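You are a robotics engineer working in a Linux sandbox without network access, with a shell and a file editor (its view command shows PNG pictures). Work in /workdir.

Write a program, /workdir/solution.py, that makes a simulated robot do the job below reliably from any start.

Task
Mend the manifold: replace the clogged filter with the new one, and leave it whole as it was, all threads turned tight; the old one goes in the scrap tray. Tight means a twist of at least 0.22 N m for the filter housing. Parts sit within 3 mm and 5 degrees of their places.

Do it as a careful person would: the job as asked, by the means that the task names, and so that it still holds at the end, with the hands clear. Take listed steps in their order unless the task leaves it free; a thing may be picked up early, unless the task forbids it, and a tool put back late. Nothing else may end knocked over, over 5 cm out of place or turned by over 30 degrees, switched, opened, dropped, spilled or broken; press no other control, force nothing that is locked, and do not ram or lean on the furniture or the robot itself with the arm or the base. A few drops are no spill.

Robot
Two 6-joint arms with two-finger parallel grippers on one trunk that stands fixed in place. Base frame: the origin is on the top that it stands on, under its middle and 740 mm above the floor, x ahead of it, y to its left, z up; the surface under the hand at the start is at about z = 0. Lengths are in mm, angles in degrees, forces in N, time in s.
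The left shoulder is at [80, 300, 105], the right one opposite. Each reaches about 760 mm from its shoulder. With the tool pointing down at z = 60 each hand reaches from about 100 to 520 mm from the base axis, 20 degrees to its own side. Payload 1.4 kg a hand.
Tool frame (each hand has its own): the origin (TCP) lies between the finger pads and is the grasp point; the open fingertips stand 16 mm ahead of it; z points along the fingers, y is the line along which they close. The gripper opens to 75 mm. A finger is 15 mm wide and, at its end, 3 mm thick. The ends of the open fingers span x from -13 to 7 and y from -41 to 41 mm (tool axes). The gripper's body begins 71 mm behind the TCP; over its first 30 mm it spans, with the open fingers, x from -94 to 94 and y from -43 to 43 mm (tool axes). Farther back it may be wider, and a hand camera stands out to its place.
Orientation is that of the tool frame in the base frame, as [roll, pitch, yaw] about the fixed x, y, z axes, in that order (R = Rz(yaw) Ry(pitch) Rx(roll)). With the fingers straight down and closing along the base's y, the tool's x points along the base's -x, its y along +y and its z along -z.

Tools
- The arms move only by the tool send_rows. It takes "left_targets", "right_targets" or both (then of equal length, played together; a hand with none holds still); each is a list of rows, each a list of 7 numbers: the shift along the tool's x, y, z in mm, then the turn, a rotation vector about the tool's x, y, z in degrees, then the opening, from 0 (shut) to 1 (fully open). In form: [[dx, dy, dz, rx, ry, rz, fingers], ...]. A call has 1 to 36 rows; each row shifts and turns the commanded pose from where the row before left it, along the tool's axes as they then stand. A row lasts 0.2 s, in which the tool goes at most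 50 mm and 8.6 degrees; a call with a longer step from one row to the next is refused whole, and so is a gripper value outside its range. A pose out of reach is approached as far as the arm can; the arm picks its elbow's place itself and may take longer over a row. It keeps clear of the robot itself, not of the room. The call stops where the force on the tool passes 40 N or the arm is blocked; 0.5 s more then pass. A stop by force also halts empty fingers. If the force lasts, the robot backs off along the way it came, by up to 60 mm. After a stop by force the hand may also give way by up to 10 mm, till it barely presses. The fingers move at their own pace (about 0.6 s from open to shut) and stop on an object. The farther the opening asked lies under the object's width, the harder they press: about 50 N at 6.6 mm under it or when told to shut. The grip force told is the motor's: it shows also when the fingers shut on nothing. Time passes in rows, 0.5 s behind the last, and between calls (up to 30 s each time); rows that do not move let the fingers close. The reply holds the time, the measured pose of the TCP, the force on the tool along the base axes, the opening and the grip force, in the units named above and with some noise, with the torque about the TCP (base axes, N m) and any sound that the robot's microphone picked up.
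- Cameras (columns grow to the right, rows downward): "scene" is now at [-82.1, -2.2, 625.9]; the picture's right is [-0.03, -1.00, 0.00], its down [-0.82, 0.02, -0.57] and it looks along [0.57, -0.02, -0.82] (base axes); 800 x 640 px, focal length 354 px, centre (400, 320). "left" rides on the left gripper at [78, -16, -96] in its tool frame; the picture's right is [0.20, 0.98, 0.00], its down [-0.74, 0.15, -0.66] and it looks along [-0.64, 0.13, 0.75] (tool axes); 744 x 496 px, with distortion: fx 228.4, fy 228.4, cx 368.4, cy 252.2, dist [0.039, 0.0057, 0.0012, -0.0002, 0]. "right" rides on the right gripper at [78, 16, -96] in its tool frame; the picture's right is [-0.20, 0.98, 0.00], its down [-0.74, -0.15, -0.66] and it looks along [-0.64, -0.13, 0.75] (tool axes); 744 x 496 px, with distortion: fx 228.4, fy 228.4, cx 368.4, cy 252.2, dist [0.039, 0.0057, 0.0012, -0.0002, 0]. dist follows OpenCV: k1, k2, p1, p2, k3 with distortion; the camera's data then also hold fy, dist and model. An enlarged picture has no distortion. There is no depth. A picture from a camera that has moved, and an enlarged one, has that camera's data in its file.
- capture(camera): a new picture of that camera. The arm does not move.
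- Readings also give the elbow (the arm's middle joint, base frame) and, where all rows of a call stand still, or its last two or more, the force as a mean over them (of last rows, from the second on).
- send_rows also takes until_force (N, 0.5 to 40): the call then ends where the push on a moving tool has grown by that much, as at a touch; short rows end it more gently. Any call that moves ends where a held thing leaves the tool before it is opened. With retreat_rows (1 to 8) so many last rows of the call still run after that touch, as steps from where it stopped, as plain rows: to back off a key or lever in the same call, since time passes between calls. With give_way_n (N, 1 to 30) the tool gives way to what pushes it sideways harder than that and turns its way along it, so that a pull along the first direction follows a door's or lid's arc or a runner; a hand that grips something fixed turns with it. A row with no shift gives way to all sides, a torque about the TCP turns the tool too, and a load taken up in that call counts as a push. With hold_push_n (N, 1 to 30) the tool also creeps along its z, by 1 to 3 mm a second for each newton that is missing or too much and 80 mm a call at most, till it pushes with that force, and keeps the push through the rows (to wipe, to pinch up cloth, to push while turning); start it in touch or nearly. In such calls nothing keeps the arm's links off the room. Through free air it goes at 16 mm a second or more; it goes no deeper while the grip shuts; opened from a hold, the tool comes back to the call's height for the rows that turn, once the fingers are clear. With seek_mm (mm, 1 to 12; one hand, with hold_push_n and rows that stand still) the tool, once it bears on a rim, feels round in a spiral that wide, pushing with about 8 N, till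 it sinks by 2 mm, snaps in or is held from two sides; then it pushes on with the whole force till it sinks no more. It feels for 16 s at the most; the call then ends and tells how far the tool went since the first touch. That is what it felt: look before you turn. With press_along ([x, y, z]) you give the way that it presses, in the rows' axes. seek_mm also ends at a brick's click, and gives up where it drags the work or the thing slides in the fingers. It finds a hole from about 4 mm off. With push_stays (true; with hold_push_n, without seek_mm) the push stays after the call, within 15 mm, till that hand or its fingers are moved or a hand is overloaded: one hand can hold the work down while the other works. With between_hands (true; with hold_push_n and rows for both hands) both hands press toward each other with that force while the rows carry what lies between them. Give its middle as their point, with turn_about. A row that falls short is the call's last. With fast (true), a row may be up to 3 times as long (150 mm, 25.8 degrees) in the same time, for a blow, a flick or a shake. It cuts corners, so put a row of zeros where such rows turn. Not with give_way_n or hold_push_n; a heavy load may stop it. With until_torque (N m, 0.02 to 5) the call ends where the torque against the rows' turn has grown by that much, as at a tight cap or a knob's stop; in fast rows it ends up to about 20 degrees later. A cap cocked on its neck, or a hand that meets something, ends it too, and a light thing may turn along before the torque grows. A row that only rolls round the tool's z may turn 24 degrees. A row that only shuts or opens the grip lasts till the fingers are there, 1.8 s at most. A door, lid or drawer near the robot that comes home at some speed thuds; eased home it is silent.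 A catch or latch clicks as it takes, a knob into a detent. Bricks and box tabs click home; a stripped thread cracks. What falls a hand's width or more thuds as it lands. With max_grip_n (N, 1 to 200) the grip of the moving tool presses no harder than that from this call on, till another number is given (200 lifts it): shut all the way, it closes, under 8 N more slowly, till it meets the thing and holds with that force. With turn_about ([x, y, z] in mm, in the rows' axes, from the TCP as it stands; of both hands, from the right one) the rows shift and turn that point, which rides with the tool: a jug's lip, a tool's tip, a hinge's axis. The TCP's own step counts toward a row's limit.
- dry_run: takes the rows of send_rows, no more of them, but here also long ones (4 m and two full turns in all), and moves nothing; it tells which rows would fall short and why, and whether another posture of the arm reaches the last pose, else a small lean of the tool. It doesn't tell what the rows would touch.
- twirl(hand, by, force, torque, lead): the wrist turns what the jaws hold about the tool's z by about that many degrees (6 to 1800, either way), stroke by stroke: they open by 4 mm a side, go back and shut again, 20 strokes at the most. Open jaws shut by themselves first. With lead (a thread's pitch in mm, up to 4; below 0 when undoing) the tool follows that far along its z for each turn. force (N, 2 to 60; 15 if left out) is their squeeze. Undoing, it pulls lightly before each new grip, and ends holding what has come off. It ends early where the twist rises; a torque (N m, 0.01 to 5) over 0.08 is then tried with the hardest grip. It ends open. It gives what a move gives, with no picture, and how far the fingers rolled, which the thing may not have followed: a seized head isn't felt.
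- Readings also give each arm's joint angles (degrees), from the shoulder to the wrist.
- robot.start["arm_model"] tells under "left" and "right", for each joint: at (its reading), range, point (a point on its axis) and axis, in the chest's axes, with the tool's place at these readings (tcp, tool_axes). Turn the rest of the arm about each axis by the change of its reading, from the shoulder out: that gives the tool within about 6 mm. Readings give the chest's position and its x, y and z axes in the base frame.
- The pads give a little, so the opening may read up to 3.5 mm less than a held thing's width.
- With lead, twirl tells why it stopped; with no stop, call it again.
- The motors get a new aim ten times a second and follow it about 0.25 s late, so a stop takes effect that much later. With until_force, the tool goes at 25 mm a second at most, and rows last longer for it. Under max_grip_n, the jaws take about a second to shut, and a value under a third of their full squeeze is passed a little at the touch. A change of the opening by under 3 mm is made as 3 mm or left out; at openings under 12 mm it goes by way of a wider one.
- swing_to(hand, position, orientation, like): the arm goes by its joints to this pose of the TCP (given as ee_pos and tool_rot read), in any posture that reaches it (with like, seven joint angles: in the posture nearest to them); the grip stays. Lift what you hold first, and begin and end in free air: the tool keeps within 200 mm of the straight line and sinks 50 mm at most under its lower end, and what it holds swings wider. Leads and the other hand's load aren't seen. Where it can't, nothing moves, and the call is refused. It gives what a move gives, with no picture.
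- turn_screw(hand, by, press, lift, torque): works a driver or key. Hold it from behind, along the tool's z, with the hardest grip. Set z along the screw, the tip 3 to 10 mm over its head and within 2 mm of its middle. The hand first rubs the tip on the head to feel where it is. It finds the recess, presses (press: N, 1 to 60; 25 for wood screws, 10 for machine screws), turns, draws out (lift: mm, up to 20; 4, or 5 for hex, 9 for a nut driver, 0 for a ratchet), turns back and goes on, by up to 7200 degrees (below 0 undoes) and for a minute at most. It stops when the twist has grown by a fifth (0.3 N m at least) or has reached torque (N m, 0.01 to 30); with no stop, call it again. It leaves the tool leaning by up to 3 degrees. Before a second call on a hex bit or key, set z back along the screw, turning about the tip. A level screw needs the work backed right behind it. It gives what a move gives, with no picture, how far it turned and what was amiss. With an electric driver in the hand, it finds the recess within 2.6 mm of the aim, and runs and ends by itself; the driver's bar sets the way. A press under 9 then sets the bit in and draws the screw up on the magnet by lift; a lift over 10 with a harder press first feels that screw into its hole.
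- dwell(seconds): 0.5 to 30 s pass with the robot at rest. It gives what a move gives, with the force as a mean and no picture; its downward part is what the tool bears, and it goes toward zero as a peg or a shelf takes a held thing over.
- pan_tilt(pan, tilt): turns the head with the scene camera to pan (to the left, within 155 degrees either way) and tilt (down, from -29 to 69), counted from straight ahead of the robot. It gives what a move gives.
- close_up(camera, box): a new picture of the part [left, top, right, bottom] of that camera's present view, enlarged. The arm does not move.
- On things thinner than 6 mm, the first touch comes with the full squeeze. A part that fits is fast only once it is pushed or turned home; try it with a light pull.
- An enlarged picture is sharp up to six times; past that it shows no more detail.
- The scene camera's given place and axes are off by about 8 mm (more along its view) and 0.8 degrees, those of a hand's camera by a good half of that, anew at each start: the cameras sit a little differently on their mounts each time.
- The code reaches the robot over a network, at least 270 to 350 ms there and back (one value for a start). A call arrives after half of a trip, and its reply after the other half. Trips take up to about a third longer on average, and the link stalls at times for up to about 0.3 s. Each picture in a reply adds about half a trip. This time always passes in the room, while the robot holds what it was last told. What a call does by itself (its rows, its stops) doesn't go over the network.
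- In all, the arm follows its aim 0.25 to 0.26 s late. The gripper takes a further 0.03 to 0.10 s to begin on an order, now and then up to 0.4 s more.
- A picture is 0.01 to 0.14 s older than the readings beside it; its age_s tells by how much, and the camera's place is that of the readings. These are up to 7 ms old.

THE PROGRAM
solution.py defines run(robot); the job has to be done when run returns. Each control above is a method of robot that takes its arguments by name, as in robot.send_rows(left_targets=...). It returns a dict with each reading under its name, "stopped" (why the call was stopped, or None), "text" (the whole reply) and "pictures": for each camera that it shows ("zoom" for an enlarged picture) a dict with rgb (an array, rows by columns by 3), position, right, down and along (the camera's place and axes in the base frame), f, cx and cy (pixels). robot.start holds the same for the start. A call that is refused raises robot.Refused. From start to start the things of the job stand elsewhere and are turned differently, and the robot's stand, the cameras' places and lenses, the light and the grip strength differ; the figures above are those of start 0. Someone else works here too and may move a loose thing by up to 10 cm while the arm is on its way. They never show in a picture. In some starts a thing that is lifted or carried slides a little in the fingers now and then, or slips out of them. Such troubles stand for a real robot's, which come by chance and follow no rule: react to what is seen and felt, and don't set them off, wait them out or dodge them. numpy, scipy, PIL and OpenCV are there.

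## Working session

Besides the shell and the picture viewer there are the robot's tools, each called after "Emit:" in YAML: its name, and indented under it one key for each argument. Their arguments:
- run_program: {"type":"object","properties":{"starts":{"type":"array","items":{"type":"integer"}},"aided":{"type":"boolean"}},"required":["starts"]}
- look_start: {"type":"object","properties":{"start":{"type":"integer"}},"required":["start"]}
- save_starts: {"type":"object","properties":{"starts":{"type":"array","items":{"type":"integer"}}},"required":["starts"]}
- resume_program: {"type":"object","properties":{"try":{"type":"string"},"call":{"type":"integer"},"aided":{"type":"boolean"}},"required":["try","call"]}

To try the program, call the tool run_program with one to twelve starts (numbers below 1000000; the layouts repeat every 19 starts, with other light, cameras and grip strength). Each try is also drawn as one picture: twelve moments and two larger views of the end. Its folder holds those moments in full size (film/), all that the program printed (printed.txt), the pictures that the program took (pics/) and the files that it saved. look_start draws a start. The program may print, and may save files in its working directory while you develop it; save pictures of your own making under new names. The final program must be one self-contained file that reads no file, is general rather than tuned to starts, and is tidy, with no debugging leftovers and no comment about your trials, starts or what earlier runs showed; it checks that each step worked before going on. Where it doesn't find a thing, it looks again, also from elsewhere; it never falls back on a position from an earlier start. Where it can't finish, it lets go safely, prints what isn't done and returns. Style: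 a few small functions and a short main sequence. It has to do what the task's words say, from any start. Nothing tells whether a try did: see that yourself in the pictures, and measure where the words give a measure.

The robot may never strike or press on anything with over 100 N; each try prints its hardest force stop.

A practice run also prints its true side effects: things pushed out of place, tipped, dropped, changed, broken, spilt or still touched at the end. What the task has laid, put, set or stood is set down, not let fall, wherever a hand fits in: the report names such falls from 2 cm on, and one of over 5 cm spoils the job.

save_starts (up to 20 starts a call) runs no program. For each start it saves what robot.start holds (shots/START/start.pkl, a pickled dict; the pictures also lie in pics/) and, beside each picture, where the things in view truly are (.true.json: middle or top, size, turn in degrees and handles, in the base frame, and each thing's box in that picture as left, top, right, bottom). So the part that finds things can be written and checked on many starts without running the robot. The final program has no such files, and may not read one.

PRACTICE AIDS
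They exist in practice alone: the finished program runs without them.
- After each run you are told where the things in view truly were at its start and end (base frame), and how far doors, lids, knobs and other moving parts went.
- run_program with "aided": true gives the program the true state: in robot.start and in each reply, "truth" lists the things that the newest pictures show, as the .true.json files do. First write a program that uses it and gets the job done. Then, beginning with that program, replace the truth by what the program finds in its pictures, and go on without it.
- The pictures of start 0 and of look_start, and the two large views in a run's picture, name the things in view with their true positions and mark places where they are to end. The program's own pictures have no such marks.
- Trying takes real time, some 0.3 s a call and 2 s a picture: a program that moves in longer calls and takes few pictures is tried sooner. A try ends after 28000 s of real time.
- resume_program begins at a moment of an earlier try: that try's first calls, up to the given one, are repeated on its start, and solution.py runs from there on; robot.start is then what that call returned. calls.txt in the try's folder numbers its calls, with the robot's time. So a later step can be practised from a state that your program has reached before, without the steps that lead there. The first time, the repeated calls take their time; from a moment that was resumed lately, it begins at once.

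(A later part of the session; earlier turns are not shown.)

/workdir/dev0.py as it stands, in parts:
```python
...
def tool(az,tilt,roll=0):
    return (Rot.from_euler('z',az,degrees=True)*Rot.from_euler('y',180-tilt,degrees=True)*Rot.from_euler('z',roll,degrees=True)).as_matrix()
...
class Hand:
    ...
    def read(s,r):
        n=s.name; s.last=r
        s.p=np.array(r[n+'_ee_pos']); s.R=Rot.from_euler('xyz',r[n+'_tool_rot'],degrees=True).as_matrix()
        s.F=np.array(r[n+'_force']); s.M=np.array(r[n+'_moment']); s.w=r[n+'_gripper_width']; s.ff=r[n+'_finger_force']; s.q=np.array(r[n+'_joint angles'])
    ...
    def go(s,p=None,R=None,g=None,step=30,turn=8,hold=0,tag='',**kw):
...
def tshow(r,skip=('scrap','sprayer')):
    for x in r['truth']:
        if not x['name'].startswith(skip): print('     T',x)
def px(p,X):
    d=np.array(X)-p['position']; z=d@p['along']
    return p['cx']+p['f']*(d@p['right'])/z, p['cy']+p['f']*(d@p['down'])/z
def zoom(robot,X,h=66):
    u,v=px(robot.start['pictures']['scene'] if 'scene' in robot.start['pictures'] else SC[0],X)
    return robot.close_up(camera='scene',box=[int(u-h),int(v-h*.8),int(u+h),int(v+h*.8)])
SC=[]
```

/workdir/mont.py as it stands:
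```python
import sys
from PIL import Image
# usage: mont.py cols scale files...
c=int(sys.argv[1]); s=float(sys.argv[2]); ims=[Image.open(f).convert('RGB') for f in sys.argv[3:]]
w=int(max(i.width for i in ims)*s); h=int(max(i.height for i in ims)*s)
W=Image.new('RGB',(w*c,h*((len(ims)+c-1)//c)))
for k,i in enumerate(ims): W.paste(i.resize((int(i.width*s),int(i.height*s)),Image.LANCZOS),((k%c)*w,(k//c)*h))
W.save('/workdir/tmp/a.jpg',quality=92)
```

Emit:
run_program:
  starts: [13]
  aided: true

```text
start 13: the program ran to its end; ended at 120 s after 75 calls; force stops 0; side effects: none; picture: runs/004_start13/film.png
truly, at the start (base frame, mm): sprayer manifold middle [327.0, -41.0, 61.0], turned -66.0 degrees; new filter middle [362.0, -258.0, 44.0], turned -49.0 degrees; filter housing middle [327.0, -41.0, 104.0], turned -66.0 degrees; scrap tray inside top [340.0, 256.0, 4.0], turned -79.0 degrees; scrap tray middle [340.0, 256.0, 15.0], turned -79.0 degrees; sprayer parts board middle [325.0, -274.0, 12.0], turned -101.0 degrees; sprayer leaflet middle [590.0, 45.0, 133.0], turned -88.0 degrees
truly, at the end (base frame, mm): sprayer manifold middle [326.0, -43.0, 61.0], turned -65.0 degrees; new filter middle [362.0, -258.0, 44.0], turned -49.0 degrees; filter housing middle [326.0, -43.0, 107.0], turned -67.0 degrees; scrap tray inside top [340.0, 256.0, 4.0], turned -79.0 degrees; scrap tray middle [340.0, 256.0, 15.0], turned -79.0 degrees; sprayer parts board middle [325.0, -274.0, 12.0], turned -101.0 degrees; sprayer leaflet middle [590.0, 45.0, 133.0], turned -88.0 degrees
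yaw': 173.0, 'tilt': 0, 'foot_top_z': [55.0, 159.0]}
turn t=100.1 p=[331.1 -35.7 133.7] dp=[4.1 5.3 0.7] dR=[ 1.  -1.8 -0.6] F=[-0.5 -0.9 -0.8] M=[0.04, 0.2, -0.07] w=48.8 ff=55.3 stop=None []
pull t=101.3 p=[330.5 -36.9 133.9] dp=[  3.5   4.1 -11.1] dR=[-0.3 -0.9  1. ] F=[-4.3 -1.  -7.2] M=[-0.11, -0.92, -0.05] w=48.8 ff=55.5 stop=None []
     T {'name': 'filter housing', 'centre': [326.0, -43.0, 107.0], 'size': [50.0, 48.0, 104.0], 'yaw': -146.0, 'tilt': 0, 'foot_top_z': [55.0, 159.0]}
back t=102.3 p=[330.8 -36.6 133.7] dp=[3.8 4.4 0.7] dR=[-0.2 -1.2  1. ] F=[2.1 3.  2.1] M=[-0.07, 0.13, 0.02] w=48.8 ff=55.4 stop=None []
open t=103.6 p=[329.7 -37.2 132.7] dp=[ 2.7  3.8 -0.3] dR=[-0.3 -0.9  0.6] F=[0.8 1.6 0. ] M=[-0.02, -0.04, -0.01] w=74.6 ff=0.1 stop=None []
back t=106.6 p=[327.4 -42.5 133.6] dp=[ 0.4 -1.5  0.6] dR=[0.4 0.  0.4] F=[ 0.4 -1.3 -0.2] M=[0.0, 0.02, 0.04] w=74.6 ff=0.0 stop=None []
     T {'name': 'filter housing', 'centre': [326.0, -43.0, 107.0], 'size': [50.0, 48.0, 104.0], 'yaw': -146.0, 'tilt': 0, 'foot_top_z': [55.0, 159.0]}
grip t=108.9 p=[327.9 -38.7 133.8] dp=[0.9 2.3 0.8] dR=[ 1.1 -0.2  0.6] F=[-0.9 -0.9  0.4] M=[0.05, -0.01, 0.06] w=49.2 ff=56.8 stop=None []
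turn t=110.9 p=[330.4 -38.  134.3] dp=[3.4 3.  1.3] dR=[ 0.2 -0.9 -0.6] F=[2.6 2.5 2. ] M=[0.09, 0.2, -0.05] w=48.8 ff=55.3 stop=None []
     T {'name': 'filter housing', 'centre': [326.0, -43.0, 107.0], 'size': [50.0, 48.0, 104.0], 'yaw': -107.0, 'tilt': 0, 'foot_top_z': [55.0, 159.0]}
turn t=112.7 p=[330.8 -35.6 134.3] dp=[3.8 5.4 1.3] dR=[ 1.1 -1.6 -0.2] F=[1.8 1.6 0.7] M=[-0.09, 0.11, -0.08] w=48.8 ff=55.5 stop=None []
pull t=113.8 p=[330.6 -35.9 134.5] dp=[  3.6   5.1 -10.5] dR=[ 0.2 -1.1  0.5] F=[-3.5 -0.4 -6.8] M=[-0.04, -0.61, -0.09] w=48.8 ff=55.3 stop=None []
     T {'name': 'filter housing', 'centre': [326.0, -43.0, 107.0], 'size': [50.0, 48.0, 104.0], 'yaw': -67.0, 'tilt': 0, 'foot_top_z': [55.0, 159.0]}
back t=114.8 p=[331.  -35.4 134.2] dp=[4.  5.6 1.2] dR=[ 0.3 -1.3  0.5] F=[1.9 2.3 2.5] M=[-0.22, -0.32, 0.03] w=48.8 ff=55.9 stop=None []
open t=116.1 p=[330.  -36.1 132.9] dp=[ 3.   4.9 -0.1] dR=[ 0.1 -1.   0.4] F=[1.  1.3 0.7] M=[0.01, -0.02, 0.05] w=74.9 ff=0.1 stop=None []
back t=119.2 p=[326.5 -42.4 133.1] dp=[-0.5 -1.4  0.1] dR=[ 0.2 -0.1  0.4] F=[-2.1 -3.9 -1.6] M=[0.05, 0.02, 0.07] w=74.9 ff=0.1 stop=None []
     T {'name': 'filter housing', 'centre': [326.0, -43.0, 107.0], 'size': [50.0, 48.0, 104.0], 'yaw': -67.0, 'tilt': 0, 'foot_top_z': [55.0, 159.0]}
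```

```bash
cd /workdir && sed -e "s/'size': \[[^]]*\], //; s/{'name': //; s/ stop=None \[\]//" runs/004_start13/printed.txt | head -22;  grep "^     T" runs/004_start13/printed.txt | sed -e "s/'size': \[[^]]*\], //; s/.*'centre'://" | awk 'NR%3==2'
```

```text
up t=1.6 p=[ 341.4 -279.9  221.6] dp=[1.4 0.1 1.6] dR=[0.3 0.2 0. ] F=[ 0.7 -0.3  0.4] M=[0.02, 0.03, 0.07] w=74.9 ff=0.0
pre t=4.2 p=[326.2 -46.5 197.7] dp=[-0.8 -5.5 -2.3] dR=[-0.6  0.3 -0.8] F=[ 1.9 -0.3  0.2] M=[-0.02, 0.04, -0.02] w=74.9 ff=0.0
at t=6.3 p=[325.2 -42.6 134.1] dp=[-1.8 -1.6  1.1] dR=[0.4 0.1 0.7] F=[-2.5 -1.7 -0.7] M=[0.07, -0.01, 0.02] w=74.9 ff=0.0
grip t=8.1 p=[326.1 -37.8 133.2] dp=[-0.9  3.2  0.2] dR=[1.  0.1 0.6] F=[-0.2 -0.2  0. ] M=[-0.14, -0.02, 0.04] w=49.2 ff=56.4
turn t=10.1 p=[328.7 -38.  133.4] dp=[1.7 3.  0.4] dR=[ 0.1 -0.6 -0.5] F=[1.9 1.4 0.6] M=[0.04, 0.14, -0.06] w=49.2 ff=55.0
     T 'filter housing', 'centre': [327.0, -41.0, 104.0], 'yaw': -28.0, 'tilt': 0, 'foot_top_z': [52.0, 156.0]}
turn t=11.9 p=[331.1 -37.  133.3] dp=[4.1 4.  0.3] dR=[ 0.8 -1.6 -0.2] F=[-3.1 -1.3 -0.3] M=[0.08, -0.22, -0.12] w=48.8 ff=54.8
pull t=12.9 p=[331.2 -37.2 133.8] dp=[  4.2   3.8 -11.2] dR=[-0.3 -1.   0.5] F=[-4.8  0.3 -7.4] M=[-0.04, -0.82, -0.05] w=48.8 ff=55.4
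     T 'filter housing', 'centre': [327.0, -41.0, 105.0], 'yaw': 13.0, 'tilt': 0, 'foot_top_z': [53.0, 157.0]}
back t=14.0 p=[331.3 -36.9 133.5] dp=[4.3 4.1 0.5] dR=[-0.1 -1.2  0.5] F=[-0.2  2.7  1.6] M=[-0.18, -0.99, -0.04] w=48.8 ff=54.5
open t=15.2 p=[330.6 -37.9 131.9] dp=[ 3.6  3.1 -1.1] dR=[-0.3 -1.1  0.6] F=[1.6 1.  0.2] M=[0.03, -0.04, -0.01] w=74.9 ff=0.0
back t=18.5 p=[326.2 -42.3 133.2] dp=[-0.8 -1.3  0.2] dR=[0.3 0.1 0.3] F=[-1.8 -2.6 -1.8] M=[0.05, 0.02, 0.05] w=74.9 ff=0.0
     T 'filter housing', 'centre': [327.0, -41.0, 105.0], 'yaw': 13.0, 'tilt': 0, 'foot_top_z': [53.0, 157.0]}
grip t=20.8 p=[327.5 -38.  133. ] dp=[0.5 3.  0. ] dR=[1.2 0.1 0.3] F=[ 0.2 -0.4 -0.7] M=[-0.07, 0.02, -0.01] w=49.5 ff=56.8
turn t=22.8 p=[329.5 -37.8 133.3] dp=[2.5 3.2 0.3] dR=[ 0.1 -0.6 -0.5] F=[1.8 2.  3.3] M=[-0.15, -0.03, -0.09] w=49.2 ff=55.6
     T 'filter housing', 'centre': [327.0, -41.0, 105.0], 'yaw': 52.0, 'tilt': 0, 'foot_top_z': [53.0, 157.0]}
turn t=24.7 p=[331.2 -36.2 133.4] dp=[4.2 4.8 0.4] dR=[ 0.8 -1.5 -0.4] F=[-1.  -0.1  0.9] M=[-0.05, 0.14, -0.08] w=49.2 ff=54.9
pull t=25.7 p=[332.3 -36.1 134.1] dp=[  5.3   4.9 -10.9] dR=[-0.2 -0.7  0.4] F=[-4.3 -0.2 -7.6] M=[0.09, -0.81, -0.05] w=49.2 ff=55.3
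     T 'filter housing', 'centre': [328.0, -41.0, 106.0], 'yaw': 93.0, 'tilt': 1, 'foot_top_z': [53.0, 158.0]}
back t=26.8 p=[332.2 -35.9 133.6] dp=[5.2 5.1 0.6] dR=[ 0.1 -1.1  0.6] F=[-0.5  3.3  1.7] M=[-0.25, -1.09, -0.05] w=49.2 ff=54.7
open t=28.0 p=[330.9 -37.6 133.6] dp=[3.9 3.4 0.6] dR=[ 0.  -1.   0.7] F=[1.1 1.2 1. ] M=[0.0, -0.06, 0.0] w=74.9 ff=0.1
back t=31.0 p=[326.2 -42.2 133.3] dp=[-0.8 -1.2  0.3] dR=[0.4 0.  0.4] F=[ 0.5  0.1 -0.8] M=[0.02, 0.0, 0.05] w=74.9 ff=0.1
 [327.0, -41.0, 105.0], 'yaw': 13.0, 'tilt': 0, 'foot_top_z': [53.0, 157.0]}
 [328.0, -41.0, 106.0], 'yaw': 93.0, 'tilt': 1, 'foot_top_z': [53.0, 158.0]}
 [328.0, -41.0, 106.0], 'yaw': 175.0, 'tilt': 0, 'foot_top_z': [53.0, 158.0]}
 [328.0, -41.0, 106.0], 'yaw': -104.0, 'tilt': 1, 'foot_top_z': [54.0, 158.0]}
 [328.0, -41.0, 106.0], 'yaw': -23.0, 'tilt': 0, 'foot_top_z': [54.0, 159.0]}
 [327.0, -41.0, 106.0], 'yaw': 56.0, 'tilt': 0, 'foot_top_z': [54.0, 158.0]}
 [327.0, -42.0, 107.0], 'yaw': 135.0, 'tilt': 0, 'foot_top_z': [55.0, 159.0]}
 [326.0, -43.0, 107.0], 'yaw': -146.0, 'tilt': 0, 'foot_top_z': [55.0, 159.0]}
 [326.0, -43.0, 107.0], 'yaw': -67.0, 'tilt': 0, 'foot_top_z': [55.0, 159.0]}
```

```bash
cd /workdir
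python3 - <<'E'
s=open('/workdir/dev0.py').read()
s=s.replace("""    u,v=px(robot.start['pictures']['scene'] if 'scene' in robot.start['pictures'] else SC[0],X)
""","""    if not SC: SC.append(robot.start['pictures'].get('scene') or robot.capture(camera='scene')['pictures']['scene'])
    u,v=px(SC[0],X)
""")
s=s.replace("print('     T',x)","print('     T',x['name'],x.get('centre'),x['size'],'yaw',x['yaw'],'tilt',x.get('tilt'),x.get('foot_top_z'))")
open('/workdir/dev0.py','w').write(s)
E
cat > e2.py <<'E'
def run(robot):
    h=Hand(robot,'right'); print(robot.start.keys())
    m=np.array([326,-43,0.])
    az=h.az(m); zoom(robot,m+[0,0,110])
    h.go(m+[3,4,133],tool(az-60,20),tag='at',step=15)
    for k in range(12):
        h.go(g=0,tag='grip',max_grip_n=200)
        h.go(R=tool(az+60,20),tag='turn'); z=h.p[2]
        h.go(h.cp+[0,0,9],tag='pull')
        tshow(h.last,('scrap','sprayer','new'))
        if h.p[2]>z+2.5: break
        h.go(h.cp-[0,0,9],tag='back')
        h.go(g=1,tag='open')
        h.go(R=tool(az-60,20),tag='back')
    h.go(R=tool(az,20),tag='back')
    h.go(m+[3,4,232],tag='lift',step=5)
    tshow(zoom(robot,m+[0,0,110]),('scrap','new'))
    robot.capture(camera='right')
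E
cat dev0.py e2.py > solution.py
```

```text
(no output)
```

Emit:
resume_program:
  try: "004_start13"
  call: 74
  aided: true

```text
start 13: the program ran to its end; ended at 202 s after 40 calls; force stops 0; side effects: spray bowl is still touched; picture: runs/005_start13/film.png
truly, at the start (base frame, mm): sprayer manifold middle [327.0, -41.0, 61.0], turned -66.0 degrees; new filter middle [362.0, -258.0, 44.0], turned -49.0 degrees; filter housing middle [327.0, -41.0, 104.0], turned -66.0 degrees; scrap tray inside top [340.0, 256.0, 4.0], turned -79.0 degrees; scrap tray middle [340.0, 256.0, 15.0], turned -79.0 degrees; sprayer parts board middle [325.0, -274.0, 12.0], turned -101.0 degrees; sprayer leaflet middle [590.0, 45.0, 133.0], turned -88.0 degrees
truly, at the end (base frame, mm): sprayer manifold middle [325.0, -45.0, 106.0], turned -63.0 degrees; new filter middle [362.0, -258.0, 44.0], turned -49.0 degrees; filter housing middle [326.0, -44.0, 156.0], turned -122.0 degrees; scrap tray inside top [340.0, 256.0, 4.0], turned -79.0 degrees; scrap tray middle [340.0, 256.0, 15.0], turned -79.0 degrees; sprayer leaflet middle [590.0, 45.0, 133.0], turned -88.0 degrees; sprayer parts board middle [325.0, -274.0, 12.0], turned -101.0 degrees
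-3.1  2.1  0.2] M=[0.05, -0.84, -0.08] w=48.5 ff=55.6 stop=None []
open t=170.0 p=[332.  -33.7 133.9] dp=[3.  5.3 0.9] dR=[-0.  -1.1  0.6] F=[0.6 1.2 1. ] M=[0.01, -0.07, 0.03] w=74.9 ff=0.0 stop=None []
back t=173.9 p=[328.6 -39.1 132.8] dp=[-0.4 -0.1 -0.2] dR=[-0.1  0.   0.1] F=[-1.3 -4.4 -2.5] M=[0.08, 0.03, 0.05] w=74.9 ff=0.1 stop=None []
grip t=175.6 p=[328.8 -39.5 132.5] dp=[-0.2 -0.5 -0.5] dR=[-0.2  0.1  0. ] F=[-2.7 -3.   0.5] M=[0.4, -0.28, 0.03] w=47.9 ff=56.8 stop=None []
turn t=179.4 p=[330.5 -32.  133.2] dp=[1.5 7.  0.2] dR=[ 0.1 -2.   0.7] F=[-5.  -0.8  0.6] M=[0.33, -0.8, -0.06] w=47.9 ff=56.5 stop=None []
pull t=180.5 p=[331.5 -31.9 134.2] dp=[ 2.5  7.1 -7.8] dR=[-0.4 -1.5  0.6] F=[-4.7 -1.  -3.1] M=[0.32, -0.74, -0.04] w=47.9 ff=56.8 stop=None []
     T filter housing [328.0, -42.0, 111.0] [50.0, 48.0, 104.0] yaw 177.0 tilt 1 [58.0, 163.0]
back t=181.6 p=[332.1 -31.2 134. ] dp=[3.1 7.8 1. ] dR=[-0.3 -1.6  0.6] F=[-2.1  2.5 -0.2] M=[0.14, -0.88, -0.06] w=47.9 ff=57.3 stop=None []
open t=182.9 p=[332.6 -34.  133.5] dp=[3.6 5.  0.5] dR=[-0.4 -1.3  0.3] F=[1.  1.1 0.7] M=[0.01, -0.06, -0.02] w=74.9 ff=0.1 stop=None []
back t=186.7 p=[327.9 -39.3 133.5] dp=[-1.1 -0.3  0.5] dR=[-0.1 -0.1 -0. ] F=[-1.  -2.  -0.7] M=[0.04, 0.0, 0.02] w=74.9 ff=0.0 stop=None []
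grip t=188.5 p=[328.3 -39.3 133.4] dp=[-0.7 -0.3  0.4] dR=[-0.2  0.1 -0.2] F=[-1.7 -3.2 -0.2] M=[0.44, -0.25, 0.01] w=48.8 ff=56.5 stop=None []
turn t=192.5 p=[332.1 -33.4 134.1] dp=[3.1 5.6 1.1] dR=[ 0.5 -1.1  0.1] F=[0.5 1.2 0.5] M=[0.01, -0.05, 0.01] w=48.8 ff=56.8 stop=None []
pull t=193.6 p=[331.7 -34.3 138.3] dp=[ 2.7  4.7 -3.7] dR=[ 0.4 -1.   0.2] F=[-1.9 -1.  -3.7] M=[0.08, -0.07, -0.05] w=48.8 ff=56.8 stop=None []
     T filter housing [327.0, -44.0, 115.0] [50.0, 48.0, 104.0] yaw -62.0 tilt 2 [62.0, 168.0]
back t=196.1 p=[330.9 -36.2 134.1] dp=[ 1.9  2.8 -7.9] dR=[-1.   0.6  0.5] F=[ 0.1  0.2 -2.3] M=[-0.04, -0.22, 0.06] w=48.8 ff=57.0 stop=None []
lift t=200.6 p=[331.8 -36.6 181.2] dp=[  2.8   2.4 -50.8] dR=[-6.4  5.6  0.1] F=[ -3.2  -2.8 -25.9] M=[0.11, -0.17, 0.01] w=48.8 ff=56.7 stop=None []
     T sprayer manifold [325.0, -45.0, 106.0] [160.0, 120.0, 121.0] yaw -63.0 tilt 1 [44.0, 168.0]
     T filter housing [326.0, -44.0, 156.0] [50.0, 48.0, 104.0] yaw -122.0 tilt 1 [103.0, 209.0]
     T sprayer leaflet [590.0, 45.0, 133.0] [420.0, 193.0, 265.0] yaw -88.0 tilt 0 [0.0, 265.0]
     T sprayer parts board [325.0, -274.0, 12.0] [190.0, 200.0, 23.0] yaw -101.0 tilt 0 [0.0, 23.0]
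```

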